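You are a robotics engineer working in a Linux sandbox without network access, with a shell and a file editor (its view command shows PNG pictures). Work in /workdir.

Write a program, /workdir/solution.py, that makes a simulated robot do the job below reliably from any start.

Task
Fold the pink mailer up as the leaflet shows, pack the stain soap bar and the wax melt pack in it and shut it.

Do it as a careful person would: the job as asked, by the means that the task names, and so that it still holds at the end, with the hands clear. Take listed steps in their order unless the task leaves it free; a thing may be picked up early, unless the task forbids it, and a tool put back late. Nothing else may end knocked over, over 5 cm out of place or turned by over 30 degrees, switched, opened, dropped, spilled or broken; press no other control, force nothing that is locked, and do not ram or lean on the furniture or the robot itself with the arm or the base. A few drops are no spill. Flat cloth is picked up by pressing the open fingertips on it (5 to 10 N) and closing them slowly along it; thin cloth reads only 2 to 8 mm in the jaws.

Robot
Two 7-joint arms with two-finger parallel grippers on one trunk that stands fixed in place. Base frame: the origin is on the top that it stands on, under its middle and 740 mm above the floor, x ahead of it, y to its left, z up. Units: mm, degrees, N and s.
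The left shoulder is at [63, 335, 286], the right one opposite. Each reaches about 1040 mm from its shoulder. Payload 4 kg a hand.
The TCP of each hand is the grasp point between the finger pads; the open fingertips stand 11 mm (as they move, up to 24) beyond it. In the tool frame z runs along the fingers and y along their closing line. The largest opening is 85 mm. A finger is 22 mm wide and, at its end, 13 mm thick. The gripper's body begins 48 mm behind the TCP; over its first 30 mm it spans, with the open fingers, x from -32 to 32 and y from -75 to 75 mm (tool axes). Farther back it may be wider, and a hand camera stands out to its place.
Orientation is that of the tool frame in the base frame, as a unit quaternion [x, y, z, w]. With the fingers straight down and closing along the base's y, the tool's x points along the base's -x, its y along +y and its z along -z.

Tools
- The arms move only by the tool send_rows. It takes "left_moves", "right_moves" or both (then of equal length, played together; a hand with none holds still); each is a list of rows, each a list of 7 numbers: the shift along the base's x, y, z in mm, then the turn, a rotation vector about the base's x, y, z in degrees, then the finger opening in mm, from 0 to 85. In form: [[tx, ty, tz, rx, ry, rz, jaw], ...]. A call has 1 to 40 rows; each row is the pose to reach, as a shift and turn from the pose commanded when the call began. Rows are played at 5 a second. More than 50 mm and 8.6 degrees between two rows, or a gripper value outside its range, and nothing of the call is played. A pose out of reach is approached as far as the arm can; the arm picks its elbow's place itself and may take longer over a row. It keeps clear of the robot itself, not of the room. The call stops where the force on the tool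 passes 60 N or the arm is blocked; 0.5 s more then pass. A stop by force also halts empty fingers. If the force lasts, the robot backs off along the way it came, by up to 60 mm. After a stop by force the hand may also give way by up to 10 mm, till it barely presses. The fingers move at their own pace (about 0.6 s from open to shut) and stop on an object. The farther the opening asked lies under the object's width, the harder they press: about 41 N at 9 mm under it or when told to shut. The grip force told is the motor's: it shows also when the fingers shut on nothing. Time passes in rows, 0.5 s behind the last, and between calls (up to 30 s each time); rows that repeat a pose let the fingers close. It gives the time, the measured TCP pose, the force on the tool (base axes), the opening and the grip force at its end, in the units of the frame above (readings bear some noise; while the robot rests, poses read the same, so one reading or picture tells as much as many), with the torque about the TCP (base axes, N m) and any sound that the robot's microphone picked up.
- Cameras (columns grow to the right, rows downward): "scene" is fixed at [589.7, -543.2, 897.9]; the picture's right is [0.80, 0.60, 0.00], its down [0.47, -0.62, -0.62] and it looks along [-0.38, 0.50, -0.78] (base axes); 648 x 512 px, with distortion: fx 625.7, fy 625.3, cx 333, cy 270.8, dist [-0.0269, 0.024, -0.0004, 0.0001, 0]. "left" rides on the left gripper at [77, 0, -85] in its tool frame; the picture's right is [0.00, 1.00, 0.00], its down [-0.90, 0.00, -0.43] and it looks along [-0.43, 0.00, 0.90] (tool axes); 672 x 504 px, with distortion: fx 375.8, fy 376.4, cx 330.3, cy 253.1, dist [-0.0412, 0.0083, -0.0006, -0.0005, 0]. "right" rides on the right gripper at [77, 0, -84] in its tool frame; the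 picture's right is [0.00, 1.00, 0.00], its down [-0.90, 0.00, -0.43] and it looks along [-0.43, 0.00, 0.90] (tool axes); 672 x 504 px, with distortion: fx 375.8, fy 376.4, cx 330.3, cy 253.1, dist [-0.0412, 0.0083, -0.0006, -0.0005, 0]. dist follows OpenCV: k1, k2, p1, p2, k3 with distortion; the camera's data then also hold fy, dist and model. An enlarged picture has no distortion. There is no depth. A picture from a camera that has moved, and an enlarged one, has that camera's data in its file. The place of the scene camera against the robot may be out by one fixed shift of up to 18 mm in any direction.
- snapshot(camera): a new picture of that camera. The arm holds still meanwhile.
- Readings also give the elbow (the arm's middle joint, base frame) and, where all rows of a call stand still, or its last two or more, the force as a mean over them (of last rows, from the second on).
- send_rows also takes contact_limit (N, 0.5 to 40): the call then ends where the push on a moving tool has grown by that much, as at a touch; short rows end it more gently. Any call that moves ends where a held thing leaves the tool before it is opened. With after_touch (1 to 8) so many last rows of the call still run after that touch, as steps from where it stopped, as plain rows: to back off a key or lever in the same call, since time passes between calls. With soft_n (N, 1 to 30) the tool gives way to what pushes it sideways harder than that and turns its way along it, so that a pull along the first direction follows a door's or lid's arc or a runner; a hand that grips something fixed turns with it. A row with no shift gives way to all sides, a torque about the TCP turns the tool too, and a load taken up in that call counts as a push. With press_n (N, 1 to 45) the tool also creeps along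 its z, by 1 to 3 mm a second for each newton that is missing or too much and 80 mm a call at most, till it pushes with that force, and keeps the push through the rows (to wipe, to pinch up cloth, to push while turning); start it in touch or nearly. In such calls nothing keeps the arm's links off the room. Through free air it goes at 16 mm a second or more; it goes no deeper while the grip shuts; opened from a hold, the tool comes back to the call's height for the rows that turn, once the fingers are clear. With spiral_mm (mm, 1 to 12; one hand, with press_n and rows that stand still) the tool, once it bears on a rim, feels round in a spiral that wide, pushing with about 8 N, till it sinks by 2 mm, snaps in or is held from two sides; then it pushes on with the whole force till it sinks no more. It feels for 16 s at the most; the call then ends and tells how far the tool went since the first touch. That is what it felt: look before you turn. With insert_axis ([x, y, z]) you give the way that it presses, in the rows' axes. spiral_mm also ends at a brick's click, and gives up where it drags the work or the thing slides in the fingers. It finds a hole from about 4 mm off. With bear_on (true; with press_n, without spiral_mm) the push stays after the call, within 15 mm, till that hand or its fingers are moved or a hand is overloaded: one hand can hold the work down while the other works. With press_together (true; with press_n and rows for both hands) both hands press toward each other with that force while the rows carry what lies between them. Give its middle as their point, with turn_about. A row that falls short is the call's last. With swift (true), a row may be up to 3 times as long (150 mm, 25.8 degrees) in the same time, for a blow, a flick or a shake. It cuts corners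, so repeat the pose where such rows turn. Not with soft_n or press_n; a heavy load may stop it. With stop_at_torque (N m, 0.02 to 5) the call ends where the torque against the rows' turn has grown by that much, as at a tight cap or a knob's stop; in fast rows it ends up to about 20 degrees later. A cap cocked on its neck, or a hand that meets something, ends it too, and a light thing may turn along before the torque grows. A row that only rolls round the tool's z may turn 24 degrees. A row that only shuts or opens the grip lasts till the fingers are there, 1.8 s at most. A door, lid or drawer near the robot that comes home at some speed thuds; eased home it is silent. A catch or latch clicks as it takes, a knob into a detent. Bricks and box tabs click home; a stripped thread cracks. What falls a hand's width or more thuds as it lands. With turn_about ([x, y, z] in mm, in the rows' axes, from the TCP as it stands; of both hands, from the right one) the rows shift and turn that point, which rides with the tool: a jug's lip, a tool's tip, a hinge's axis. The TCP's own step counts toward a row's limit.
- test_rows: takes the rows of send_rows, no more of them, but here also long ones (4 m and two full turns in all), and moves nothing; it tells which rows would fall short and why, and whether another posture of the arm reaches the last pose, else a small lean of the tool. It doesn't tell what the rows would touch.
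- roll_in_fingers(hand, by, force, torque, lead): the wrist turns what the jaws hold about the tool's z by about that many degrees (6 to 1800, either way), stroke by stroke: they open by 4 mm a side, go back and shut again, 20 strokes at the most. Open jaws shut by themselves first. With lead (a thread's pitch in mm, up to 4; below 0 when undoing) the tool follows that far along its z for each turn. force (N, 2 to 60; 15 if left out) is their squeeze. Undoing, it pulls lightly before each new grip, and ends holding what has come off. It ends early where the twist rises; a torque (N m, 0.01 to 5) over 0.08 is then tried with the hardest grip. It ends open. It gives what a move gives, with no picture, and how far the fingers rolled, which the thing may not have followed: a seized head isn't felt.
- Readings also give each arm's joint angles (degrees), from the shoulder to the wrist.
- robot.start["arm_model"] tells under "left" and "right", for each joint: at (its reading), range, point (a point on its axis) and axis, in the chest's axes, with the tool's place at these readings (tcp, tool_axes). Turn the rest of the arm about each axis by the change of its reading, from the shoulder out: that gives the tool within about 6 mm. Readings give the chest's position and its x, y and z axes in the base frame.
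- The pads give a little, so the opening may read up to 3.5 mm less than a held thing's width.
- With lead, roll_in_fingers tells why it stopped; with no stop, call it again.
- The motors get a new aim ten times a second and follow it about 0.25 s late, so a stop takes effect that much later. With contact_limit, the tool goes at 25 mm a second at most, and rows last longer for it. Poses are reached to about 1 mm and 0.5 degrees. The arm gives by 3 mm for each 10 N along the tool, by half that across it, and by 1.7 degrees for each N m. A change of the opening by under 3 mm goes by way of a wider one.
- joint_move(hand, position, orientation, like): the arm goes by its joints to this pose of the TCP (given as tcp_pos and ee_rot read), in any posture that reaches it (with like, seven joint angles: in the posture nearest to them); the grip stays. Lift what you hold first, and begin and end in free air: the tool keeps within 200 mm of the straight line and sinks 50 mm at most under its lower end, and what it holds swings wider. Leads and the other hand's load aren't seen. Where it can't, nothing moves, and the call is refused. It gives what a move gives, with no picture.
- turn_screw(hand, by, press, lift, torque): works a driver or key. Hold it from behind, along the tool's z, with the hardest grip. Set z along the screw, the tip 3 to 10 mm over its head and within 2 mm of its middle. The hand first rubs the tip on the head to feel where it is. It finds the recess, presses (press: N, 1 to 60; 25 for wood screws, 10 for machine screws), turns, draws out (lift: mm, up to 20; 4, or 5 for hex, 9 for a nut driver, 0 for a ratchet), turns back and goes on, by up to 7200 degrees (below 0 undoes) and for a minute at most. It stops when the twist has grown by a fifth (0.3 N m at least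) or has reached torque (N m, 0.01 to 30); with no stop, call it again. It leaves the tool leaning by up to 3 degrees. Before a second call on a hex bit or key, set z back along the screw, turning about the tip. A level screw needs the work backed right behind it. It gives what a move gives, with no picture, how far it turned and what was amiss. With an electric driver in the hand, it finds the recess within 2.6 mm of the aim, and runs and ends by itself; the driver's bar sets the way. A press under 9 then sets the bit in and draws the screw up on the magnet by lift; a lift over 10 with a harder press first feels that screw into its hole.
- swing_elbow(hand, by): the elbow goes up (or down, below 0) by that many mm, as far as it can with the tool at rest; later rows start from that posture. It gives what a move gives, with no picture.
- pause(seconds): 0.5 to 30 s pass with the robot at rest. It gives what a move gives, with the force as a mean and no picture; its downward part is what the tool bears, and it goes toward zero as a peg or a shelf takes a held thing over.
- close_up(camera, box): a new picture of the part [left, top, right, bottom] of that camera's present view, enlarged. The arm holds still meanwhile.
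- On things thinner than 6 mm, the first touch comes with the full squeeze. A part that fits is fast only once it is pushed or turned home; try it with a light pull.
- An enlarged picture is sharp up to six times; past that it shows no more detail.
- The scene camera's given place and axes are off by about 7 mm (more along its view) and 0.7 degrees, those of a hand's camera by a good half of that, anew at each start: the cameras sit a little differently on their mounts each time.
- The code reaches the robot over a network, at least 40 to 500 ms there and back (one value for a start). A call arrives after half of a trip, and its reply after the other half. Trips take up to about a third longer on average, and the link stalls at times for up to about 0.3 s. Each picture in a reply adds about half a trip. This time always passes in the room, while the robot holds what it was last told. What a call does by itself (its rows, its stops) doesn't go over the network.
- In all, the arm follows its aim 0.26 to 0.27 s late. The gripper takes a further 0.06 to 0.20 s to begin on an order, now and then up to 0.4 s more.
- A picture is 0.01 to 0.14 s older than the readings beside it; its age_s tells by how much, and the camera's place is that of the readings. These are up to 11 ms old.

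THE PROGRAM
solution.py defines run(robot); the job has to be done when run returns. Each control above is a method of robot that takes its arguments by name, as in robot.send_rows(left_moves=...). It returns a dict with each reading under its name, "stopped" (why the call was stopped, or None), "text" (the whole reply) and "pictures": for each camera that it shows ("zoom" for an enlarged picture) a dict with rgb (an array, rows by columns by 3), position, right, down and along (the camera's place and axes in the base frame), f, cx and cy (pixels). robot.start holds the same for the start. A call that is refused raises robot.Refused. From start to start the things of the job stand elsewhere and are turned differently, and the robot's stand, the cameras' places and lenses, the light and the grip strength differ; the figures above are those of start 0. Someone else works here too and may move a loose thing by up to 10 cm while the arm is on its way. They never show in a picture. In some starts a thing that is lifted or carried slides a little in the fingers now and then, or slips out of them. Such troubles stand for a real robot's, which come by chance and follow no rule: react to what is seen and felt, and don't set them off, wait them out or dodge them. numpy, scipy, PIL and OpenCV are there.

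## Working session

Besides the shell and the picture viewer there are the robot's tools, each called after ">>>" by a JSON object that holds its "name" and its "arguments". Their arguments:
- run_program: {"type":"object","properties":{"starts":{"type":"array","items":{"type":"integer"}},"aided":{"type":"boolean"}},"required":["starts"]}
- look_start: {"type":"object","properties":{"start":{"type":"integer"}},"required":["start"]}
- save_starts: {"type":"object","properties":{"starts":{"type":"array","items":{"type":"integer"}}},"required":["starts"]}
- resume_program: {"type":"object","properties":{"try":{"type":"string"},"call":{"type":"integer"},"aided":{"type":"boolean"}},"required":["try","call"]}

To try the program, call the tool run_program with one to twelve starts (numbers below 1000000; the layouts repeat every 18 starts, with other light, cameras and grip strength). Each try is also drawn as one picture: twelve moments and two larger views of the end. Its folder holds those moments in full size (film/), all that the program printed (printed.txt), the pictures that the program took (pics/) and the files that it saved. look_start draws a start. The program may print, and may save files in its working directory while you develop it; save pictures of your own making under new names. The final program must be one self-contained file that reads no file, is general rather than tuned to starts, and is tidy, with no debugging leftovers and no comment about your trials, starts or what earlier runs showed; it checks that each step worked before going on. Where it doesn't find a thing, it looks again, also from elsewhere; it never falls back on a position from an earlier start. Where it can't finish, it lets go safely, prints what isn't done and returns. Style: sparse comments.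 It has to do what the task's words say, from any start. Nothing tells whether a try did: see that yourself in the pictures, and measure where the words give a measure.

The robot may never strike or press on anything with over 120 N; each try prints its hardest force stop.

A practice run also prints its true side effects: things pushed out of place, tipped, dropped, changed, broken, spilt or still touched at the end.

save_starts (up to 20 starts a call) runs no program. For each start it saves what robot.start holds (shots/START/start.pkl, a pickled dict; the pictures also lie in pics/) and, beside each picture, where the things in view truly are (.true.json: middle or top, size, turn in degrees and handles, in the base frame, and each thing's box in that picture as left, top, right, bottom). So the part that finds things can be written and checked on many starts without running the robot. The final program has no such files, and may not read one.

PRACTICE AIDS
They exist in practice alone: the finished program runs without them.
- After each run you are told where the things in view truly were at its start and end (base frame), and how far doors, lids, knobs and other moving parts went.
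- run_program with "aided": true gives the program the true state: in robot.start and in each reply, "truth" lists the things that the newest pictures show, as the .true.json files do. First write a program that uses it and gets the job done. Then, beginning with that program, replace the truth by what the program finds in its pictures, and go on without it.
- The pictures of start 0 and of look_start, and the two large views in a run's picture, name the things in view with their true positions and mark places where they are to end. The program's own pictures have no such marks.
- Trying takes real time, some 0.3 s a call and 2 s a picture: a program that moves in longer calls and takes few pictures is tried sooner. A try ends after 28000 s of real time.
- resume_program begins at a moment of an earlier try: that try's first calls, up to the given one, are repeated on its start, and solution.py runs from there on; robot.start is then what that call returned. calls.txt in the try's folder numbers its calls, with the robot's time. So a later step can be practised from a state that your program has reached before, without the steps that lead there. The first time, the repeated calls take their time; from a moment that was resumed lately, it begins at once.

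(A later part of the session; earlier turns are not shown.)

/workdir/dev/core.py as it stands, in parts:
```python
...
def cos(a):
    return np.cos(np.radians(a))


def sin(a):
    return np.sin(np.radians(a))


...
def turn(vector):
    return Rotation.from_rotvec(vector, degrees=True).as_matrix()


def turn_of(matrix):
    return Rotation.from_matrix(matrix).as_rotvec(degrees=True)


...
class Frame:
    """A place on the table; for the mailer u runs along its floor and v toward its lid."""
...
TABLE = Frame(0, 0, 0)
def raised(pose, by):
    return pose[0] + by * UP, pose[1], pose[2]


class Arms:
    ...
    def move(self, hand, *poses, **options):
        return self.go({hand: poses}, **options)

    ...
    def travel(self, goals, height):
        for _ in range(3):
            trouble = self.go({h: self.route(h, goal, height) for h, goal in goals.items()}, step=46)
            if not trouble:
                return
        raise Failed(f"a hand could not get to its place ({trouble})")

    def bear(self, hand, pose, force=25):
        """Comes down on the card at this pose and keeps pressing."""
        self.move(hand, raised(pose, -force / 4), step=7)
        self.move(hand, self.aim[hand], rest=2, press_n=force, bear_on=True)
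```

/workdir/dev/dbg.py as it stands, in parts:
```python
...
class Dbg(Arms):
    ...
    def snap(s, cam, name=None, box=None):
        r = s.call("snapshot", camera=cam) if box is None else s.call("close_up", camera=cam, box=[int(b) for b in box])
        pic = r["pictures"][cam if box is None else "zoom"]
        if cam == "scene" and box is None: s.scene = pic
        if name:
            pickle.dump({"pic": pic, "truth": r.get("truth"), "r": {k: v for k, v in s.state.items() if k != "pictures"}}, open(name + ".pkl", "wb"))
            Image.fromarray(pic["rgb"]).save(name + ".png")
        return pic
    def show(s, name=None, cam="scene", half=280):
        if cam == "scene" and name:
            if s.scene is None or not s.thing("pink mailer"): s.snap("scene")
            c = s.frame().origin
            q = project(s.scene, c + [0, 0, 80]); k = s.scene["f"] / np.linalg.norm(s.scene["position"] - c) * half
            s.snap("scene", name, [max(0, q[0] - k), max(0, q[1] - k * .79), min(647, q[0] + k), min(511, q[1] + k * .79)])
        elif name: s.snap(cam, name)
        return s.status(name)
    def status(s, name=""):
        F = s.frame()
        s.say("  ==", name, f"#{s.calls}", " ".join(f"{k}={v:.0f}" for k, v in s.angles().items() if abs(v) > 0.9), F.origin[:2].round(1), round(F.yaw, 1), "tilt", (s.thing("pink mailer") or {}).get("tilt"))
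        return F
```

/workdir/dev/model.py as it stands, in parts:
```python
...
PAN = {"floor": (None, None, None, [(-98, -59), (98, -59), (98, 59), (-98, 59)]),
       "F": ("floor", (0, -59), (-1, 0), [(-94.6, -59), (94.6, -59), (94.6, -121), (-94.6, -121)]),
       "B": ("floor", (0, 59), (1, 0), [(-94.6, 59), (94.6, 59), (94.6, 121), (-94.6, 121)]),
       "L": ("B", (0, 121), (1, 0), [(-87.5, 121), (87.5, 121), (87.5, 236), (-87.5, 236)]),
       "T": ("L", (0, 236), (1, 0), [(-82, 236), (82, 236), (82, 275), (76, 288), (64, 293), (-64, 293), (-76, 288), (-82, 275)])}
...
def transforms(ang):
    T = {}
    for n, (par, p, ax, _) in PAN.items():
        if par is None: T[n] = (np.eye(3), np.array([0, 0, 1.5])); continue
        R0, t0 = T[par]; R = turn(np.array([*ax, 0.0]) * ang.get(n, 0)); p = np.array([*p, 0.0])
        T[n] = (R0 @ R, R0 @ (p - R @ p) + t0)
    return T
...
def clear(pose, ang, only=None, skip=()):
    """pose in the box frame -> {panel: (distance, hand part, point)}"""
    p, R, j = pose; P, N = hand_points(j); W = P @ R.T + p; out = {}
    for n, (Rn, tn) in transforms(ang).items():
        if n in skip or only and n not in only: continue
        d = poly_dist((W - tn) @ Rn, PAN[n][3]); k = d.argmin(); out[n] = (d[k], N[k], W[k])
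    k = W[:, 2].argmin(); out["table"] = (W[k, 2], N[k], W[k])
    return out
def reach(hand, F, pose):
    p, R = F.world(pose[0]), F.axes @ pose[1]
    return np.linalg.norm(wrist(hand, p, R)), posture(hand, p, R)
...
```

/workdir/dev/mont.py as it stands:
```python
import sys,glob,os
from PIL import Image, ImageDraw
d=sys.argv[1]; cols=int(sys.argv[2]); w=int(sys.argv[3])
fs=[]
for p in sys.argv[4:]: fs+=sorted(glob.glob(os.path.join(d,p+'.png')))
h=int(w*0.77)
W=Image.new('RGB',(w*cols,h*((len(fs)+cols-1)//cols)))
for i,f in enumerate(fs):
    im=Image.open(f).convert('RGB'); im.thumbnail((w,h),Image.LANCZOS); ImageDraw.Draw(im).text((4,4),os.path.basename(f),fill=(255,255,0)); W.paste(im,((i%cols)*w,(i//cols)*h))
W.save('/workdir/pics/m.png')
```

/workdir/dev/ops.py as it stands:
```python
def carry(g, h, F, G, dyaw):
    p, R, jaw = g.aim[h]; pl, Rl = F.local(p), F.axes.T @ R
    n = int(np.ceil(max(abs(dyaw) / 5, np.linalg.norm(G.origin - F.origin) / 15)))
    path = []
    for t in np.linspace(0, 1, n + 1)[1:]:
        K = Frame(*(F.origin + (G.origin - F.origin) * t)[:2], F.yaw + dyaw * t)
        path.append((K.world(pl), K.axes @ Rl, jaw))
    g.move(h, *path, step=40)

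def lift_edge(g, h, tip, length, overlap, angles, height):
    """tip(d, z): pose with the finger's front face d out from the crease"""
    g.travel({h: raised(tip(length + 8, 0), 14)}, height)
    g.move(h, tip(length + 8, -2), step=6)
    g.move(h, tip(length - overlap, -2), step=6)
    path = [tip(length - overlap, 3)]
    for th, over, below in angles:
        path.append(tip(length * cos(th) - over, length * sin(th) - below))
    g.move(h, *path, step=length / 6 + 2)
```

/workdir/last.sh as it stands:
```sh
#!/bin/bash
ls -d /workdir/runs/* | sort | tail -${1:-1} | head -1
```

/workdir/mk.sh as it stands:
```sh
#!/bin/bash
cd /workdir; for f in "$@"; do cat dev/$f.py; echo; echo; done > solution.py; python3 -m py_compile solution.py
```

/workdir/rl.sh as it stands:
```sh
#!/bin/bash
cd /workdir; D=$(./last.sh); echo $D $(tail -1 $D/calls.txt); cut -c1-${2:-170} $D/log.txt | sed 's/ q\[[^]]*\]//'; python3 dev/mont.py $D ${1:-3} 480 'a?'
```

View /workdir/pics/m.png

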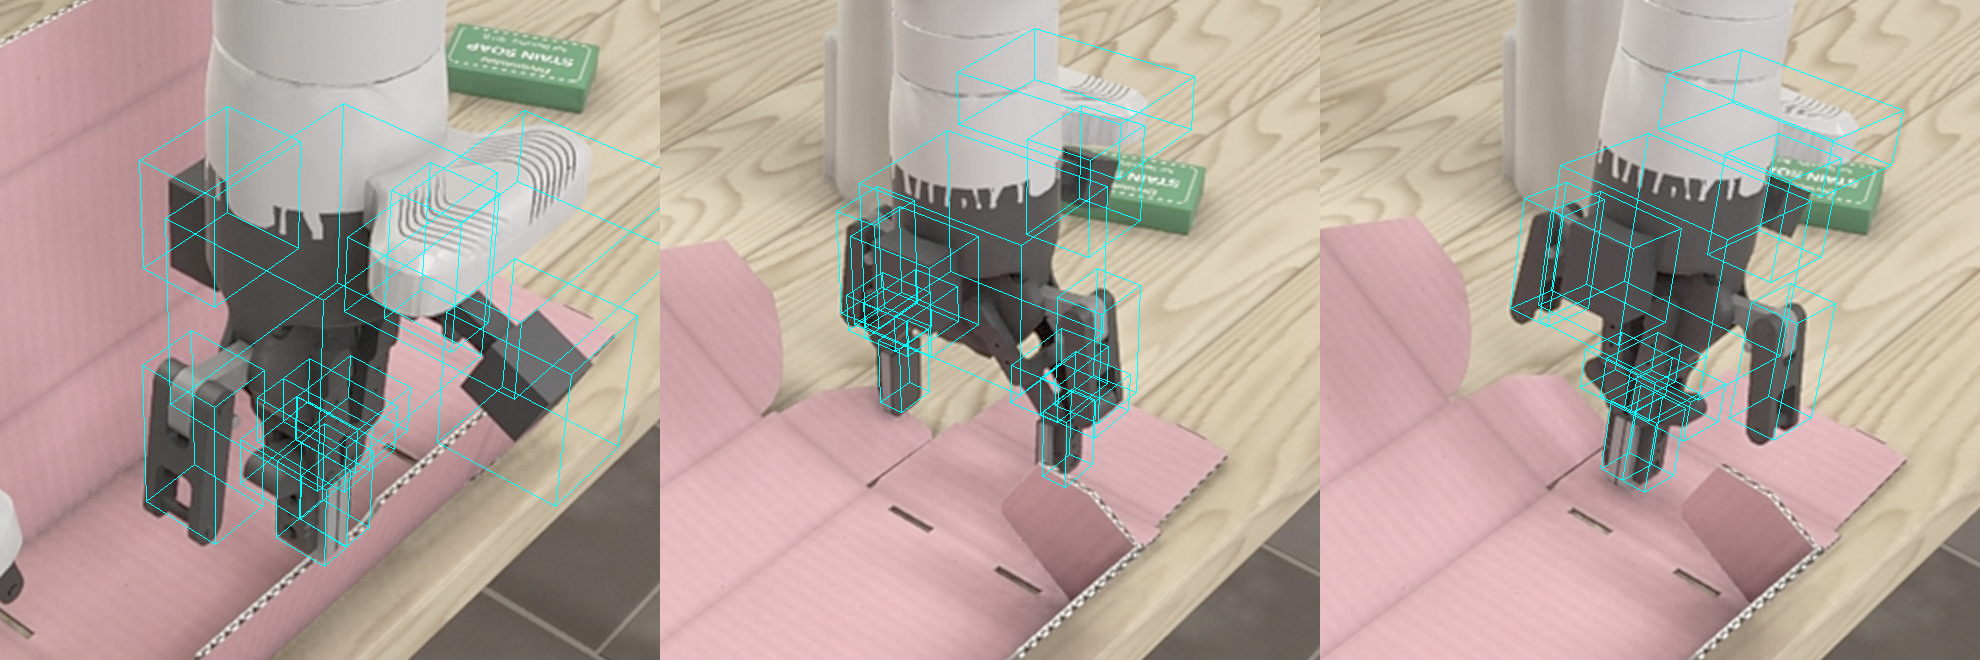

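```bash
cd /workdir; sed -i 's/B\["plug"\] = .*/B["plug"] = ((-65, -32), (-20, 20), (-115, -77))/; s/B\["cube"\] = .*/B["cube"] = ((58, 97), (-14, 14), (-108, -66))/; s/B\["white"\] = .*/B["white"] = ((40, 86), (-45, 45), (-150, -123))/' dev/model.py
cat > /tmp/s1.py <<'E'
exec(open('/workdir/dev/model.py').read())
import itertools,sys
from multiprocessing import Pool
F=Frame(295,0,90)
def place(e,head,lean,r,z,B=82):
    ang={"B":B,"rbe":e}; Rn,tn=transforms(ang)["rbe"]
    n=-Rn[:,2]; n=n*[1,1,0]; n/=np.linalg.norm(n)
    base=np.array([94.6+r*cos(e),59+z/np.tan(np.radians(B))-r*sin(e),z])
    off=45
    for _ in range(7):
        pose=TABLE.tip(base+n*off,head,lean); d,part,w=clear(pose,ang,only=["rbe"])["rbe"]
        if d<0.4: break
        off-=d
    return pose,w,part,d,base+n*off
def ev(a):
    e,head,lu,lv,r=a
    pose0=TABLE.tip([94.6+r*cos(e-18),61-r*sin(e-18),12],head,(lu,lv))
    d,q=reach("left",F,pose0)
    if d<246 or abs(q[6]+q[4])>165: return None
    pose,w,part,dd,tip=place(e,head,(lu,lv),r,13)
    if dd>1: return None
    d,q=reach("left",F,pose)
    if d<248: return None
    c=99;who=""
    for ang in ({"B":78,"L":0,"F":72},{"B":90,"L":4,"F":80}):
        for k,v in clear(pose,ang,only=["B","L","T","rw","F","rfe"]).items():
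            x=v[0]+(8 if k=="table" and v[1][:3]=="pad" else 0)
            if x<c: c,who=x,k+v[1]
    rc=np.hypot(w[0]-94.6,w[1]-62)
    return e,round(c),who,round(w[2]),round(rc),part,head,lu,lv,r,round(d),tip.round().tolist()
for e in (0,30,60,90,120,135):
    args=[(e,h,lu,lv,r) for h in (-135,-90,-60,-30,0) for lu in (0,12,24,36) for lv in (5,-8,-20,-32) for r in ((44,54) if e<50 else (42,))]
    with Pool(2) as p: R=[x for x in p.map(ev,args) if x]
    R.sort(key=lambda x:-(min(x[1],14)-abs(cos(e))*x[3]*45/x[4]*0.35))
    print("e",e)
    for x in R[:7]: print("  ",x[1:])
E
time python3 /tmp/s1.py | sed "s/np.float64//g; s/np.str_//g"
```

```text
e 0
   (11, 'tablepad+', 29, 54, ('pad+'), 0, 36, -20, 54, 257, [149.0, 84.0, 13.0])
   (4, 'rwknuckle+', 10, 56, ('pad-'), -135, 36, -20, 54, 263, [149.0, 78.0, 13.0])
   (8, 'tablepad+', 28, 56, ('pad+'), 0, 36, -32, 54, 314, [149.0, 88.0, 13.0])
   (3, 'rwplug', 32, 49, ('link+'), 0, 36, -32, 44, 297, [139.0, 106.0, 13.0])
   (4, 'rwknuckle+', 43, 57, ('link+'), -135, 36, -20, 44, 254, [139.0, 86.0, 13.0])
   (-1, 'Lbody', 30, 53, ('link-'), -135, 0, -32, 44, 360, [139.0, 106.0, 13.0])
   (1, 'tablecube', 38, 53, ('link+'), -60, 36, -32, 54, 297, [149.0, 106.0, 13.0])
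e 30
   (12, 'tablepad+', 17, 54, ('pad+'), 0, 24, -20, 54, 298, [151.0, 50.0, 13.0])
   (10, 'tablepad-', 11, 57, ('pad+'), -60, 36, -20, 54, 292, [150.0, 48.0, 13.0])
   (14, 'tablepad-', 27, 53, ('pad+'), -30, 36, -20, 54, 293, [149.0, 48.0, 13.0])
   (11, 'tablepad+', 19, 56, ('pad+'), 0, 36, -20, 54, 291, [151.0, 50.0, 13.0])
   (10, 'tablepad+', 18, 56, ('pad+'), 0, 24, -32, 54, 358, [151.0, 51.0, 13.0])
   (10, 'tablepad-', 18, 53, ('pad+'), -60, 36, -20, 44, 286, [142.0, 55.0, 13.0])
   (10, 'tablepad-', 20, 53, ('pad+'), -90, 36, -20, 54, 291, [151.0, 50.0, 13.0])
e 60
   (12, 'tablepad-', 15, 47, ('pad+'), -90, 24, -20, 42, 318, [131.0, 33.0, 13.0])
   (10, 'tablepad-', 11, 53, ('pad+'), -60, 36, -20, 42, 309, [128.0, 32.0, 13.0])
   (12, 'rfebody', 21, 35, ('pad+'), -60, 24, -32, 42, 381, [128.0, 32.0, 13.0])
   (10, 'tablepad-', 17, 47, ('pad+'), -90, 36, -20, 42, 307, [131.0, 33.0, 13.0])
   (14, 'tablepad+', 48, 52, ('link+'), -60, 12, -32, 42, 384, [148.0, 43.0, 13.0])
   (8, 'rfecube', 15, 47, ('pad+'), -90, 36, -32, 42, 369, [131.0, 33.0, 13.0])
   (8, 'rfeknuckle+', 17, 41, ('pad+'), -30, 24, -20, 42, 318, [131.0, 33.0, 13.0])
e 90
   (11, 'rwplug', 19, 55, ('pad+'), -90, 36, -8, 42, 259, [107.0, 19.0, 13.0])
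   (10, 'tablepad-', 17, 55, ('pad+'), -90, 36, -20, 42, 323, [108.0, 19.0, 13.0])
   (10, 'tablepad-', 24, 42, ('pad+'), -60, 36, -20, 42, 323, [109.0, 19.0, 13.0])
   (8, 'rwplug', 15, 54, ('pad+'), -90, 24, -20, 42, 337, [109.0, 19.0, 13.0])
   (7, 'rwplug', 51, 47, ('link+'), -90, 0, -20, 42, 390, [126.0, 19.0, 13.0])
   (7, 'rwplug', 57, 44, ('link+'), -90, 12, -20, 42, 363, [110.0, 19.0, 13.0])
   (7, 'rwplug', 21, 42, ('pad+'), -60, 24, -20, 42, 337, [111.0, 19.0, 13.0])
e 120
   (11, 'rwplug', 17, 41, ('pad+'), -90, 0, -20, 42, 413, [89.0, 16.0, 13.0])
   (9, 'Lplug', 14, 49, ('pad+'), -60, 0, -20, 42, 413, [89.0, 16.0, 13.0])
   (10, 'rwplug', 19, 41, ('pad+'), -90, 12, -20, 42, 376, [88.0, 16.0, 13.0])
   (9, 'rwplug', 17, 49, ('pad+'), -60, 12, -20, 42, 376, [88.0, 16.0, 13.0])
   (7, 'rfecube', 21, 49, ('pad+'), -60, 24, -20, 42, 346, [87.0, 17.0, 13.0])
   (7, 'rfecube', 22, 40, ('pad+'), -90, 24, -20, 42, 346, [87.0, 17.0, 13.0])
   (4, 'rfecube', 24, 40, ('pad+'), -90, 36, -20, 42, 327, [85.0, 18.0, 13.0])
e 135
   (8, 'rwplug', 17, 45, ('pad+'), -90, 0, -20, 42, 417, [78.0, 18.0, 13.0])
   (7, 'rwplug', 19, 45, ('pad+'), -90, 12, -20, 42, 378, [77.0, 19.0, 13.0])
   (5, 'Lplug', 14, 53, ('pad+'), -60, 0, -20, 42, 417, [76.0, 20.0, 13.0])
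   (4, 'Lplug', 17, 53, ('pad+'), -60, 12, -20, 42, 378, [75.0, 21.0, 13.0])
   (3, 'rfecube', 22, 44, ('pad+'), -90, 24, -20, 42, 346, [76.0, 20.0, 13.0])
   (1, 'rfecube', 21, 52, ('pad+'), -60, 24, -20, 42, 345, [74.0, 22.0, 13.0])
   (-1, 'Lknuckle+', 13, 54, ('pad+'), -135, 0, -20, 42, 417, [75.0, 21.0, 13.0])
real	0m16.179s
user	0m23.841s
sys	0m5.300s
```

```bash
cd /workdir; cat >> dev/model.py <<'E'
def interp(poses, step=8):
    out = [(0, poses[0])]
    for i, ((p0, R0, j0), (p1, R1, j1)) in enumerate(zip(poses, poses[1:])):
        tw = turn_of(R1 @ R0.T); n = int(max(np.linalg.norm(p1 - p0) / step, np.linalg.norm(tw) / 6, abs(j1 - j0) / 12, 1))
        out += [(i + k / n, (p0 + (p1 - p0) * k / n, turn(tw * k / n) @ R0, j0 + (j1 - j0) * k / n)) for k in range(1, n + 1)]
    return out
def children(n): return [n] + [c for k, v in PAN.items() if v[0] == n for c in children(k)]
def sim(hand, F, poses, ang, moving=None, lim=14, skip=()):
    """prints per way point the pushed angle and the least clearances since the one before"""
    ang = dict(ang); worst = {}; dmin = 999; mine = children(moving) if moving else []
    for t, pose in interp(poses):
        touch = ""
        for _ in range(60 if moving else 0):
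            k, v = min(((k, v) for k, v in clear(pose, ang, only=mine).items() if k != "table"), key=lambda x: x[1][0])
            if v[0] > 0.5: break
            ang[moving] = ang.get(moving, 0) + 1.5; touch = f"{k}/{v[1]}@{v[2].round().astype(int).tolist()}"
        for k, v in clear(pose, ang, skip=mine + list(skip)).items():
            flat = k == "table" or abs(transforms(ang)[k][0][2, 2]) > .99 and transforms(ang)[k][1][2] < 5
            if v[0] < min(worst.get(k, (lim,))[0], (2 if v[1][:3] == "pad" else 8) if flat else lim): worst[k] = v
        d, q = reach(hand, F, pose); dmin = min(dmin, d)
        if abs(t - round(t)) < 1e-6:
            print(int(round(t)), f"{ang.get(moving, 0):.0f}", touch, f"d{dmin:.0f} q{q[4:].round().astype(int).tolist()}", " ".join(f"{k}:{v[0]:.0f}{v[1]}" for k, v in worst.items()))
            worst = {}; dmin = 999
def tab(rows): return [TABLE.tip(r[:3], r[3], r[4:6], r[6] if len(r) > 6 else 0) for r in rows]
E
cat > /tmp/s2.py <<'E'
exec(open('/workdir/dev/model.py').read())
F=Frame(285,0,90)
FRONT=[(150,-100,60,-90,0,-20),(140,-92,12,-90,0,-20),(138,-62,12,-75,6,-20),(130,-38,12,-55,12,-14),(113,-22,12,-40,14,-10),(94,-19,12,-35,10,-6),(79,-22,12,-35,4,-4)]
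BACK=[(185,60,50,0,34,-24),(168,90,16,0,35,-24),(148,86,16,0,35,-24),(148,52,15,-15,30,-22),(130,33,14,-65,27,-22),(109,20,14,-90,24,-23),(89,17,13,-90,9,-24),(78,20,13,-90,2,-26)]
for nm,P,mv,angs in (("front",FRONT,"rfe",[{"F":76,"B":81,"L":2,"rbe":0},{"F":76,"B":81,"L":2,"rbe":72}]),("back",BACK,"rbe",[{"F":76,"B":83,"L":2},{"F":76,"B":83,"L":2,"rfe":72}])):
    for ang in angs:
        print(nm,ang); sim("left",F,tab(P),ang,mv)
E
python3 /tmp/s2.py
```

```text
front {'F': 76, 'B': 81, 'L': 2, 'rbe': 0}
0 0  d481 q[-9, 60, -17] 
1 0  d472 q[-10, 53, -17] 
2 24 rfe/inner+@[124, -62, 58] d431 q[-18, 46, -22] F:13knuckle+
3 63 rfe/link+@[106, -54, 52] d369 q[-30, 34, -29] F:10knuckle+
4 99 rfe/link+@[93, -43, 52] d336 q[-41, 26, -36] F:7knuckle+
5 129 rfe/link+@[72, -40, 51] d334 q[-34, 21, -56] F:6knuckle+
6 152 rfe/link+@[75, -57, 47] d345 q[-14, 23, -82] F:6knuckle+
front {'F': 76, 'B': 81, 'L': 2, 'rbe': 72}
0 0  d481 q[-9, 60, -17] 
1 0  d472 q[-10, 53, -17] 
2 24 rfe/inner+@[124, -62, 58] d431 q[-18, 46, -22] F:13knuckle+
3 63 rfe/link+@[106, -54, 52] d369 q[-30, 34, -29] F:10knuckle+
4 99 rfe/link+@[93, -43, 52] d336 q[-41, 26, -36] F:7knuckle+ rbe:12pad-
5 129 rfe/link+@[72, -40, 51] d334 q[-34, 21, -56] F:6knuckle+ rbe:5link-
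6 152 rfe/link+@[75, -57, 47] d345 q[-14, 23, -82] F:6knuckle+ rbe:11link-
back {'F': 76, 'B': 83, 'L': 2}
0 0  d293 q[-44, 45, -40] 
1 0  d262 q[-59, 38, -24] 
2 2 rbe/pad+@[150, 64, 34] d264 q[-63, 38, -24] 
3 32 rbe/pad+@[142, 37, 29] d272 q[-57, 38, -23] 
4 60 rbe/pad+@[122, 18, 12] d295 q[-53, 38, 17] 
5 92 rbe/pad+@[96, 9, 15] d322 q[-49, 40, 30] ro:2pad- rfe:12cube
6 122 rbe/pad+@[77, 27, 19] d356 q[-29, 43, -4] rfe:7cube F:8cube
7 136 rbe/pad+@[65, 30, 18] d426 q[-22, 49, -17] F:4cube rfe:7cube
back {'F': 76, 'B': 83, 'L': 2, 'rfe': 72}
0 0  d293 q[-44, 45, -40] 
1 0  d262 q[-59, 38, -24] 
2 2 rbe/pad+@[150, 64, 34] d264 q[-63, 38, -24] 
3 32 rbe/pad+@[142, 37, 29] d272 q[-57, 38, -23] 
4 60 rbe/pad+@[122, 18, 12] d295 q[-53, 38, 17] rfe:6knuckle+
5 92 rbe/pad+@[96, 9, 15] d322 q[-49, 40, 30] rfe:0inner+ ro:2pad-
6 122 rbe/pad+@[77, 27, 19] d356 q[-29, 43, -4] rfe:-1inner- F:8cube
7 136 rbe/pad+@[65, 30, 18] d426 q[-22, 49, -17] F:4cube rfe:1body
```

```bash
cd /workdir; cat > /tmp/s2.py <<'E'
exec(open('/workdir/dev/model.py').read())
F=Frame(285,0,90)
FRONT=[(150,-100,60,-90,10,-24),(142,-92,14,-90,12,-26),(140,-60,14,-90,20,-24),(130,-36,14,-90,27,-15),(110,-20,14,-95,28,-4),(90,-17,13,-115,20,4),(76,-22,13,-130,12,9)]
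BACK=[(185,60,50,0,34,-24),(168,90,16,0,35,-24),(148,86,16,0,35,-24),(148,52,15,-15,30,-22),(130,33,15,-65,27,-22),(109,20,15,-90,24,-21),(89,17,14,-90,10,-21),(76,20,13,-90,2,-22)]
for nm,P,mv,angs in (("front",FRONT,"rfe",[{"F":78,"B":81,"L":2,"rbe":72}]),("back",BACK,"rbe",[{"F":76,"B":83,"L":2},{"F":48,"B":81,"L":0}])):
    for ang in angs:
        print(nm,ang); sim("left",F,tab(P),ang,mv)
E
python3 /tmp/s2.py
```

```text
front {'F': 78, 'B': 81, 'L': 2, 'rbe': 72}
0 0  d481 q[-18, 61, -4] 
1 0  d477 q[-21, 57, 1] 
2 24 rfe/pad+@[129, -51, 23] d424 q[-32, 50, 15] 
3 60 rfe/pad+@[119, -26, 23] d346 q[-52, 37, 40] 
4 88 rfe/pad+@[98, -30, 20] d274 q[-89, 28, 79] 
5 120 rfe/pad+@[75, -21, 19] d255 q[58, -18, -64] rbe:8inner+
6 135 rfe/pad+@[59, -22, 17] d261 q[23, -6, -27] rbe:11inner+
back {'F': 76, 'B': 83, 'L': 2}
0 0  d293 q[-44, 45, -40] 
1 0  d262 q[-59, 38, -24] 
2 2 rbe/pad+@[150, 64, 34] d264 q[-63, 38, -24] 
3 32 rbe/pad+@[142, 37, 29] d272 q[-57, 38, -23] 
4 60 rbe/pad+@[122, 18, 13] d295 q[-53, 38, 17] 
5 92 rbe/pad+@[96, 9, 16] d320 q[-51, 38, 33] 
6 122 rbe/pad+@[77, 27, 20] d344 q[-31, 39, -2] rfe:11cube F:12cube
7 140 rbe/pad+@[63, 30, 18] d393 q[-21, 44, -19] F:8cube rfe:12cube
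back {'F': 48, 'B': 81, 'L': 0}
0 0  d293 q[-44, 45, -40] 
1 0  d262 q[-59, 38, -24] 
2 3 rbe/pad+@[150, 64, 34] d264 q[-63, 38, -24] 
3 32 rbe/pad+@[142, 37, 29] d272 q[-57, 38, -23] 
4 60 rbe/pad+@[122, 18, 13] d295 q[-53, 38, 17] 
5 92 rbe/pad+@[96, 9, 16] d320 q[-51, 38, 33] 
6 122 rbe/pad+@[77, 27, 20] d344 q[-31, 39, -2] rfe:14cube
7 140 rbe/pad+@[63, 30, 18] d393 q[-21, 44, -19] F:11cube
```

```bash
cd /workdir
cat >> dev/ops.py <<'E'

def mirrored(F, s, rows):
    return [F.tip([s * r[0], r[1], r[2]], r[3] if s > 0 else 180 - r[3], (s * r[4], r[5]), r[6] if len(r) > 6 else 0) for r in rows]

FRONT=[(150,-100,60,-90,10,-24),(142,-92,14,-90,12,-26),(140,-60,14,-90,20,-24),(130,-36,14,-90,25,-17),(110,-20,14,-95,24,-10),(90,-17,13,-115,14,-4),(75,-22,13,-130,5,4)]
BACK=[(185,60,50,0,34,-24),(168,90,16,0,35,-24),(148,86,16,0,35,-24),(148,52,15,-15,30,-22),(130,33,15,-65,27,-22),(109,20,15,-90,24,-21),(89,17,14,-90,10,-21),(76,20,13,-90,2,-22)]
E
cat > dev/e15.py <<'E'
def run(robot):
    g = Dbg(robot); g.snap("scene")
    F = g.status()
    h, s = "left", 1
    P = mirrored(F, s, BACK)
    g.travel({h: mirrored(F, s, [(200, -20, 90, 0, 30, -24)])[0]}, 90)
    g.move(h, *P[:3])
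    g.show("a0")
    for p in P[3:]: g.move(h, p, step=12)
    g.show("a1")
    g.move(h, *P[-2:3:-1], *mirrored(F, s, [(165, 10, 40, -90, 20, -20)]))
    g.show("a2")
    P = mirrored(F, s, FRONT)
    g.move(h, *mirrored(F, s, [(190, -50, 50, -90, 15, -22), (185, -100, 30, -90, 12, -24)]), P[1])
    for p in P[2:]: g.move(h, p, step=12)
    g.show("a3")
    g.move(h, *P[-2:2:-1], *mirrored(F, s, [(165, -20, 40, -90, 15, -15)]))
    g.show("a4")
E
./mk.sh core dbg ops e15
```

```text
(no output)
```

>>> {"name": "resume_program", "arguments": {"try": "021_start10", "call": 56, "aided": true}}

```text
start 10: the program ran to its end; ended at 155 s after 21 calls; force stops 0; side effects: gift box left inner is still touched; picture: runs/025_start10/film.png
truly, at the start (base frame, mm): pink mailer middle [214.0, 93.0, 2.0], turned 112.0 degrees; stain soap bar middle [166.0, 394.0, 10.0], turned -157.0 degrees; pink mailer inside top [210.0, 92.0, 3.0], turned 112.0 degrees; wax melt pack middle [89.0, -202.0, 10.0], turned -3.0 degrees; pink mailer left front ear middle [343.0, 15.0, 2.0], turned to -0.0 degrees (shut 90.0, open 0.0); pink mailer front wall middle [298.0, 128.0, 2.0], turned to 0.0 degrees (shut 90.0, open 0.0); pink mailer left outer wall middle [264.0, -27.0, 2.0], turned to -0.0 degrees (shut 90.0, open 0.0); pink mailer left wall top middle [277.0, -59.0, 2.0], turned to 0.0 degrees (shut 90.0, open 0.0); pink mailer left inner wall middle [290.0, -91.0, 2.0], turned to 0.0 degrees (shut 90.0, open 0.0); pink mailer left back ear middle [178.0, -53.0, 2.0], turned to 0.0 degrees (shut 90.0, open 0.0); pink mailer right front ear middle [250.0, 239.0, 2.0], turned to -0.0 degrees (shut 90.0, open 0.0); pink mailer back wall middle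 [130.0, 59.0, 2.0], turned to -0.0 degrees (shut 90.0, open 0.0); pink mailer right outer wall middle [165.0, 213.0, 2.0], turned to -0.0 degrees (shut 90.0, open 0.0); pink mailer right wall top middle [151.0, 246.0, 2.0], turned to 0.0 degrees (shut 90.0, open 0.0); pink mailer left lid wing middle [90.0, -77.0, 2.0], turned to 0.0 degrees (shut 90.0, open 0.0)
truly, at the end (base frame, mm): pink mailer middle [283.0, -1.0, 2.0], turned 90.0 degrees; stain soap bar middle [166.0, 394.0, 10.0], turned -157.0 degrees; pink mailer inside top [279.0, -1.0, 3.0], turned 90.0 degrees; wax melt pack middle [89.0, -202.0, 10.0], turned -3.0 degrees; pink mailer left inner wall middle [283.0, -200.0, 1.0], turned to 1.3 degrees (shut 90.0, open 0.0); pink mailer left wall top middle [283.0, -165.0, 1.0], turned to -1.2 degrees (shut 90.0, open 0.0); pink mailer left outer wall middle [283.0, -131.0, 2.0], turned to -0.0 degrees (shut 90.0, open 0.0); pink mailer right wall top middle [283.0, 164.0, 2.0], turned to 0.0 degrees (shut 90.0, open 0.0); pink mailer right inner wall middle [283.0, 199.0, 2.0], turned to 0.0 degrees (shut 90.0, open 0.0); pink mailer right front ear middle [338.0, 107.0, 39.0], turned to 61.5 degrees (shut 90.0, open 0.0); pink mailer right outer wall middle [283.0, 129.0, 2.0], turned to 0.0 degrees (shut 90.0, open 0.0); pink mailer left back ear middle [214.0, -122.0, 30.0], turned to -4.5 degrees (shut 90.0, open 0.0); pink mailer right back ear middle [240.0, 103.0, 37.0], turned to 70.2 degrees (shut 90.0, open 0.0); pink mailer left front ear middle [359.0, -122.0, 27.0], turned to -3.1 degrees (shut 90.0, open 0.0); pink mailer right lid wing middle [199.0, 110.0, 120.0], turned to 0.5 degrees (shut 90.0, open 0.0); pink mailer left lid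 wing middle [199.0, -111.0, 120.0], turned to 0.5 degrees (shut 90.0, open 0.0)
truly, parts that move: pink mailer left front ear turns from 90 (shut) to 0 (open) degrees: -0 at the start, -3.1 to -0 on the way, -3.1 at the end; pink mailer front wall turns from 90 (shut) to 0 (open) degrees: 0 at the start, 0 to 86.9 on the way, 76.7 at the end; pink mailer left outer wall turns from 90 (shut) to 0 (open) degrees: -0 at the start, -0 to 0.6 on the way, -0 at the end; pink mailer left wall top turns from 90 (shut) to 0 (open) degrees: 0 at the start, -1.2 to 0 on the way, -1.2 at the end; pink mailer left inner wall turns from 90 (shut) to 0 (open) degrees: 0 at the start, 0 to 1.4 on the way, 1.3 at the end; pink mailer left back ear turns from 90 (shut) to 0 (open) degrees: 0 at the start, -4.5 to 0 on the way, -4.5 at the end; pink mailer right front ear turns from 90 (shut) to 0 (open) degrees: -0 at the start, -3.1 to 134.3 on the way, 61.5 at the end; pink mailer back wall turns from 90 (shut) to 0 (open) degrees: -0 at the start, -0 to 81 on the way, 74 at the end
```

```bash
cd /workdir; ./rl.sh
```

```text
/workdir/runs/025_start10 77 154.6 s close_up
  ==  #1 li=1 lt=-1 lbe=-4 lfe=-3 F=75 L=8 B=81 rfe=-3 [283.  -1.] 90.0 tilt 0
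#2 t128 l tip[199,-20,90] e[-0.5,0.0,-0.1] F[0.3,0.1,0.2] w0.0 lbe=-4 lfe=-3 rfe=-3 rbe=-4
#3 t130 l tip[147,86,15] e[-0.6,-0.3,-0.9] F[1.0,-0.4,0.7] w0.0 rbe=1
  == a0 #4 li=1 lt=-1 rbe=1 lbe=-4 lfe=-3 rfe=-3 [283.   -0.7] 90.0 tilt 0
#5 t132 l tip[147,52,14] e[-0.3,0.3,-1.0] F[0.2,0.7,-0.3] w0.0 rbe=29
#6 t134 l tip[129,34,13] e[-0.5,0.5,-1.6] F[0.5,-0.4,-0.5] w0.0 rbe=57
#7 t135 l tip[109,21,14] e[0.1,0.5,-0.9] F[1.0,0.5,-0.5] w0.0 rbe=87 B=75
#8 t137 l tip[88,17,13] e[-0.9,-0.3,-1.1] F[0.4,-2.1,0.8] w0.0 rbe=116
#9 t138 l tip[76,20,12] e[-0.1,0.3,-0.5] F[-0.2,-0.5,0.4] w0.0 rbe=134 F=75
  == a1 #10 li=1 lt=-1 rbe=134 rfe=-3 lfe=-3 B=74 lbe=-4 F=75 [283.   -0.8] 90.0 tilt 0
#11 t141 l tip[163,10,40] e[-1.4,0.4,0.2] F[-1.1,0.3,0.0] w0.0 rbe=70
  == a2 #12 li=1 lt=-1 rbe=70 rfe=-3 lfe=-3 lbe=-4 [283.   -0.7] 90.0 tilt 0
#13 t144 l tip[141,-91,12] e[-0.7,1.3,-1.9] F[0.3,0.8,-0.1] w0.0 
#14 t146 l tip[140,-60,13] e[-0.3,0.4,-1.1] F[1.0,-1.1,-0.1] w0.0 rfe=20 F=78
#15 t147 l tip[129,-35,13] e[-0.7,1.2,-0.8] F[0.3,-0.8,0.3] w0.0 rfe=55 F=84
#16 t148 l tip[109,-19,14] e[-0.6,1.1,-0.5] F[0.7,-0.2,0.5] w0.0 rfe=99 F=87
#17 t150 l tip[89,-16,12] e[-0.4,0.9,-1.0] F[1.0,0.7,0.1] w0.0 rfe=118 F=79
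#18 t151 l tip[75,-21,12] e[-0.2,0.8,-1.3] F[1.3,0.2,0.5] w0.0 rfe=134 F=77
  == a3 #19 li=1 rfe=134 lt=-1 rbe=70 F=77 lfe=-3 lbe=-4 B=74 [283.   -0.8] 90.0 tilt 0
#20 t154 l tip[163,-19,39] e[-1.4,0.7,-0.9] F[-1.2,0.5,0.0] w0.0 rfe=62
  == a4 #21 li=1 lt=-1 rfe=62 lbe=-4 rbe=70 lfe=-3 [283.   -0.7] 90.0 tilt 0
```

View /workdir/pics/m.png

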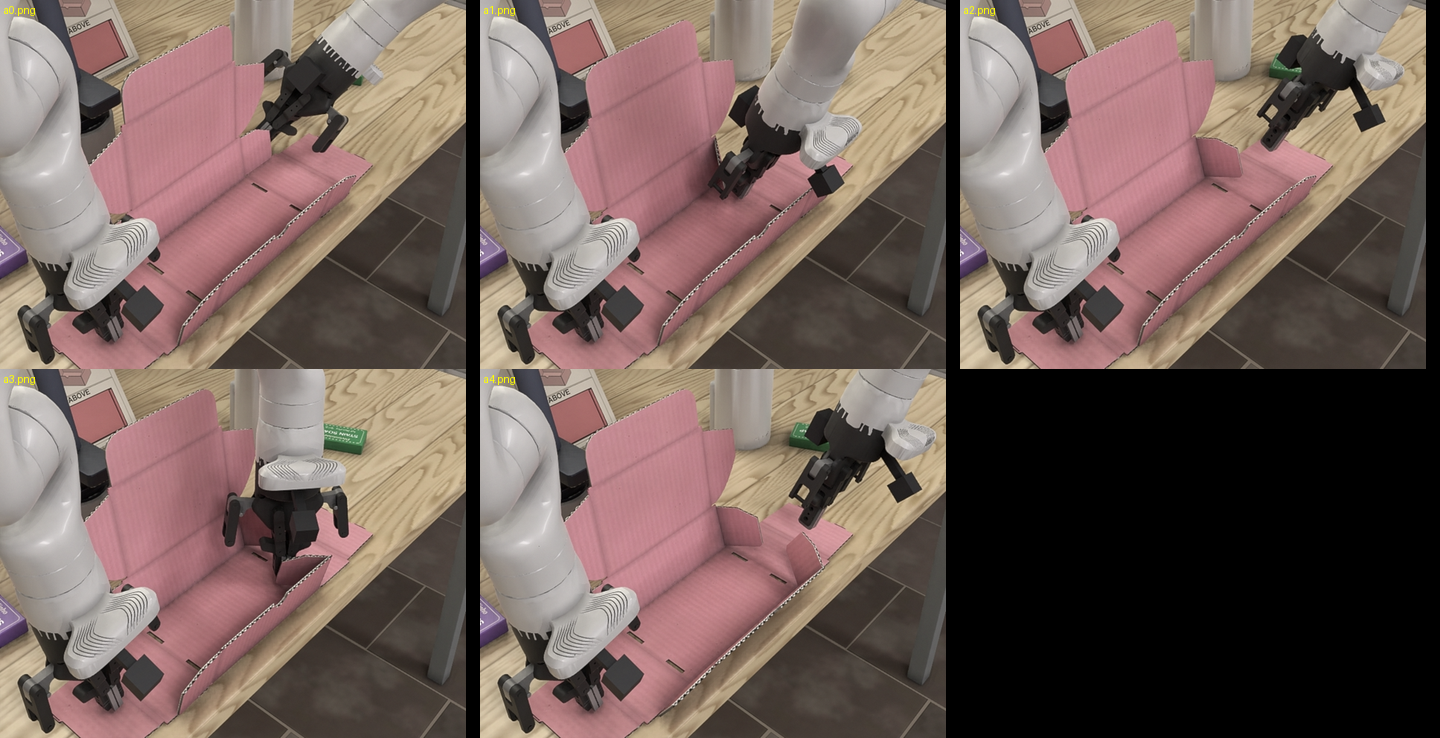

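```bash
cd /workdir
cat > /tmp/s2.py <<'E'
exec(open('/workdir/dev/model.py').read())
F=Frame(283,0,90)
ang={"F":76,"B":78,"L":6,"rbe":70,"rfe":70,"lbe":75,"lfe":75}
print("hold"); sim("right",F,tab([(-58,-2,110,-90,-15,-8),(-58,-2,3,-90,-15,-8)]),ang)
print("lift"); sim("left",F,[TABLE.tip([u,0,z],0,(0,-3),0,(-11,0)) for u,z in ((236,-2),(220,-2),(202,40),(160,72),(130,80),(100,82),(75,88))],ang)
def inner(u,z,jaw,lean): return TABLE.tip([u,0,z],-90,(lean,-8),jaw,(-jaw/2,0))
print("roll"); sim("left",F,[inner(*a) for a in ((190,85,60,0),(130,85,60,5),(100,88,60,15),(66,84,55,20),(56,68,48,20),(60,48,40,14),(70,32,29,8),(80,22,19,3),(89,18,9,0))],ang)
E
python3 /tmp/s2.py
cat > dev/e16.py <<'E'
def run(robot):
    g = Dbg(robot); g.snap("scene")
    F = g.status()
    h, s = "left", 1
    hold = F.tip([-58, -2, 3], -90, (-15, -8))
    g.move("right", F.tip([-182, 0, 20], -90, (-10, 0)))
    g.travel({"right": raised(hold, 12)}, 110)
    g.bear("right", hold, 35)
    F = g.status()
    E = lambda u, z: F.tip([u, 0, z], 0, (0, -3), 0, (-11, 0))
    g.travel({h: E(238, 12)}, 60)
    g.move(h, E(238, -2), step=6)
    g.move(h, E(221, -2), step=6)
    g.move(h, E(220, 3), E(218, 10), E(213, 22), step=12)
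    g.move(h, E(202, 38), step=12)
    g.show("a0")
    g.move(h, E(185, 56), E(160, 72), step=12)
    g.move(h, E(130, 80), step=12)
    g.show("a1")
    g.move(h, E(112, 82), step=12)
    g.move(h, E(98, 84), step=12)
    g.move(h, E(75, 90), step=12)
    g.show("a2")
    g.move(h, E(130, 85), E(195, 85))
    g.show("a3")
E
./mk.sh core dbg ops e16
```

```text
hold
0 0  d358 q[-28, 38, -12] 
1 0  d330 q[-54, 21, 17] lfe:-1body lbe:10body floor:-1pad+ table:-2pad+
lift
0 0  d257 q[-7, 9, -103] table:-3pad+
1 0  d260 q[-7, 10, -106] ri:-1pad+ table:-3pad+
2 0  d266 q[-4, 21, -113] 
3 0  d285 q[-3, 30, -121] 
4 0  d318 q[-3, 34, -126] rw:7knuckle-
5 0  d337 q[-4, 35, -130] rw:7knuckle- L:11knuckle-
6 0  d356 q[-3, 38, -133] L:8knuckle- T:12knuckle- rw:8knuckle-
roll
0 0  d315 q[-5, 37, -18] 
1 0  d316 q[-14, 35, -16] 
2 0  d310 q[-34, 32, 6] 
3 0  d309 q[-47, 30, 17] rfe:12pad- rbe:13pad-
4 0  d310 q[-51, 28, 20] rfe:6pad- rbe:3pad-
5 0  d326 q[-40, 26, 4] rfe:3pad- rbe:1pad-
6 0  d342 q[-26, 26, -13] rfe:1pad- rbe:0pad-
7 0  d356 q[-16, 28, -26] rfe:-0pad- rbe:-0pad-
8 0  d364 q[-11, 30, -32] rfe:-1inner- rbe:0pad-
```

>>> {"name": "resume_program", "arguments": {"try": "025_start10", "call": 77, "aided": true}}

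```text
start 10: the program ran to its end; ended at 182 s after 20 calls; force stops 1, the hardest at 63 N; side effects: gift box is still touched; picture: runs/026_start10/film.png
truly, at the start (base frame, mm): pink mailer middle [214.0, 93.0, 2.0], turned 112.0 degrees; stain soap bar middle [166.0, 394.0, 10.0], turned -157.0 degrees; pink mailer inside top [210.0, 92.0, 3.0], turned 112.0 degrees; wax melt pack middle [89.0, -202.0, 10.0], turned -3.0 degrees; pink mailer left front ear middle [343.0, 15.0, 2.0], turned to -0.0 degrees (shut 90.0, open 0.0); pink mailer front wall middle [298.0, 128.0, 2.0], turned to 0.0 degrees (shut 90.0, open 0.0); pink mailer left outer wall middle [264.0, -27.0, 2.0], turned to -0.0 degrees (shut 90.0, open 0.0); pink mailer left wall top middle [277.0, -59.0, 2.0], turned to 0.0 degrees (shut 90.0, open 0.0); pink mailer left inner wall middle [290.0, -91.0, 2.0], turned to 0.0 degrees (shut 90.0, open 0.0); pink mailer left back ear middle [178.0, -53.0, 2.0], turned to 0.0 degrees (shut 90.0, open 0.0); pink mailer right front ear middle [250.0, 239.0, 2.0], turned to -0.0 degrees (shut 90.0, open 0.0); pink mailer back wall middle [130.0, 59.0, 2.0], turned to -0.0 degrees (shut 90.0, open 0.0); pink mailer right outer wall middle [165.0, 213.0, 2.0], turned to -0.0 degrees (shut 90.0, open 0.0); pink mailer right wall top middle [151.0, 246.0, 2.0], turned to 0.0 degrees (shut 90.0, open 0.0); pink mailer left lid wing middle [90.0, -77.0, 2.0], turned to 0.0 degrees (shut 90.0, open 0.0)
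truly, at the end (base frame, mm): pink mailer middle [283.0, 0.0, 2.0], turned 90.0 degrees; stain soap bar middle [166.0, 394.0, 10.0], turned -157.0 degrees; pink mailer inside top [279.0, 0.0, 3.0], turned 90.0 degrees; wax melt pack middle [89.0, -202.0, 10.0], turned -3.0 degrees; pink mailer left outer wall middle [283.0, -130.0, 2.0], turned to 0.2 degrees (shut 90.0, open 0.0); pink mailer right inner wall middle [283.0, 193.0, 20.0], turned to 36.2 degrees (shut 90.0, open 0.0); pink mailer left front ear middle [358.0, -121.0, 27.0], turned to -3.1 degrees (shut 90.0, open 0.0); pink mailer left back ear middle [214.0, -121.0, 30.0], turned to -4.5 degrees (shut 90.0, open 0.0); pink mailer front wall middle [358.0, 0.0, 29.0], turned to 60.7 degrees (shut 90.0, open 0.0); pink mailer back wall middle [215.0, 0.0, 32.0], turned to 73.1 degrees (shut 90.0, open 0.0); pink mailer left wall top middle [283.0, -165.0, 2.0], turned to -1.1 degrees (shut 90.0, open 0.0); pink mailer right wall top middle [283.0, 165.0, 2.0], turned to -0.8 degrees (shut 90.0, open 0.0); pink mailer right lid wing middle [197.0, 110.0, 119.0], turned to 0.5 degrees (shut 90.0, open 0.0); pink mailer right outer wall middle [283.0, 130.0, 2.0], turned to 0.1 degrees (shut 90.0, open 0.0); pink mailer right back ear middle [239.0, 104.0, 38.0], turned to 70.1 degrees (shut 90.0, open 0.0); pink mailer right front ear middle [335.0, 103.0, 40.0], turned to 70.5 degrees (shut 90.0, open 0.0)
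truly, parts that move: pink mailer left front ear turns from 90 (shut) to 0 (open) degrees: -0 at the start, -3.1 to -0 on the way, -3.1 at the end; pink mailer front wall turns from 90 (shut) to 0 (open) degrees: 0 at the start, 0 to 88.7 on the way, 60.7 at the end; pink mailer left outer wall turns from 90 (shut) to 0 (open) degrees: -0 at the start, -0 to 0.7 on the way, 0.2 at the end; pink mailer left wall top turns from 90 (shut) to 0 (open) degrees: 0 at the start, -1.2 to 0 on the way, -1.1 at the end; pink mailer left inner wall turns from 90 (shut) to 0 (open) degrees: 0 at the start, 0 to 1.4 on the way, 1 at the end; pink mailer left back ear turns from 90 (shut) to 0 (open) degrees: 0 at the start, -4.5 to 0 on the way, -4.5 at the end; pink mailer right front ear turns from 90 (shut) to 0 (open) degrees: -0 at the start, -3.1 to 134.3 on the way, 70.5 at the end; pink mailer back wall turns from 90 (shut) to 0 (open) degrees: -0 at the start, -0 to 81 on the way, 73.1 at the end
```

```bash
cd /workdir; ./rl.sh 2
```

```text
/workdir/runs/026_start10 97 181.4 s close_up
  ==  #1 li=1 lt=-1 rfe=70 lbe=-4 lfe=-3 rbe=70 [283.   -0.7] 90.0 tilt 0
#2 t156 r tip[-182,1,7] e[-0.4,0.5,-13.3] F[0.5,-0.1,-0.2] w0.0 rfe=70 lbe=-4 rbe=70 lfe=-3
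#3 t158 r tip[-56,0,5] e[2.2,1.5,-10.5] F[1.2,0.8,8.1] w0.0 F=61 B=73
#4 t159 r tip[-56,0,5] e[2.0,2.0,10.7] F[-2.9,0.8,4.7] w0.0 
    ['stopped in row 3 (right hand): the force on the tool passed its limit at 63 N (the readings are from after the stop); the commanded pose is now the measured one']
#5 t161 r tip[-56,0,4] e[-0.0,0.5,-1.3] F[-8.5,1.5,26.0] w0.0 
  ==  #5 rfe=70 lfe=-3 lbe=-4 F=61 B=73 rbe=70 lt=-1 [283.   -0.8] 90.0 tilt 0
#6 t165 l tip[248,0,12] e[-0.6,-0.5,0.2] F[-0.2,0.9,0.0] w0.0 L=8
#7 t166 l tip[248,0,0] e[-0.4,-0.3,2.1] F[-2.7,-0.2,7.1] w0.0 
#8 t168 l tip[240,0,0] e[8.2,-0.2,2.3] F[18.0,0.3,11.4] w0.0 
#9 t169 l tip[236,0,22] e[12.0,-0.0,0.4] F[26.3,0.9,8.0] w0.0 ri=12 rt=8
#10 t170 l tip[224,0,42] e[10.3,-0.1,3.9] F[25.7,2.1,21.6] w0.0 ri=42 rt=1
  == a0 #11 ri=42 lfe=-3 lbe=-4 B=73 F=61 lt=-1 rbe=70 rfe=70 [283.  -1.] 90.0 tilt 0
#12 t173 l tip[170,-1,72] e[-0.8,-1.0,0.4] F[-0.2,0.1,-0.7] w0.0 ri=36 rt=-1
#13 t174 l tip[140,0,81] e[-0.5,-0.2,0.5] F[-0.4,0.8,0.6] w0.0 
  == a1 #14 rbe=70 rfe=70 lfe=-3 lbe=-4 B=73 F=61 ri=36 lt=-1 [283.   -0.8] 90.0 tilt 0
#15 t176 l tip[123,0,82] e[-0.3,0.3,0.2] F[-0.3,0.2,-0.2] w0.0 
#16 t178 l tip[109,0,85] e[-0.1,-0.0,0.5] F[-0.3,-0.4,0.4] w0.0 
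#17 t179 l tip[85,1,91] e[-0.7,0.6,0.9] F[-0.6,-0.0,-0.4] w0.0 
  == a2 #18 rbe=70 rfe=70 lfe=-3 lbe=-4 B=73 F=61 lt=-1 L=8 [ 2.83e+02 -2.00e-01] 90.0 tilt 0
#19 t181 l tip[206,1,86] e[0.7,1.0,0.7] F[-0.4,-1.0,0.4] w0.0 
  == a3 #20 ri=36 lfe=-3 lbe=-4 F=61 B=73 lt=-1 rbe=70 rfe=70 [ 2.83e+02 -2.00e-01] 90.0 tilt 0
```

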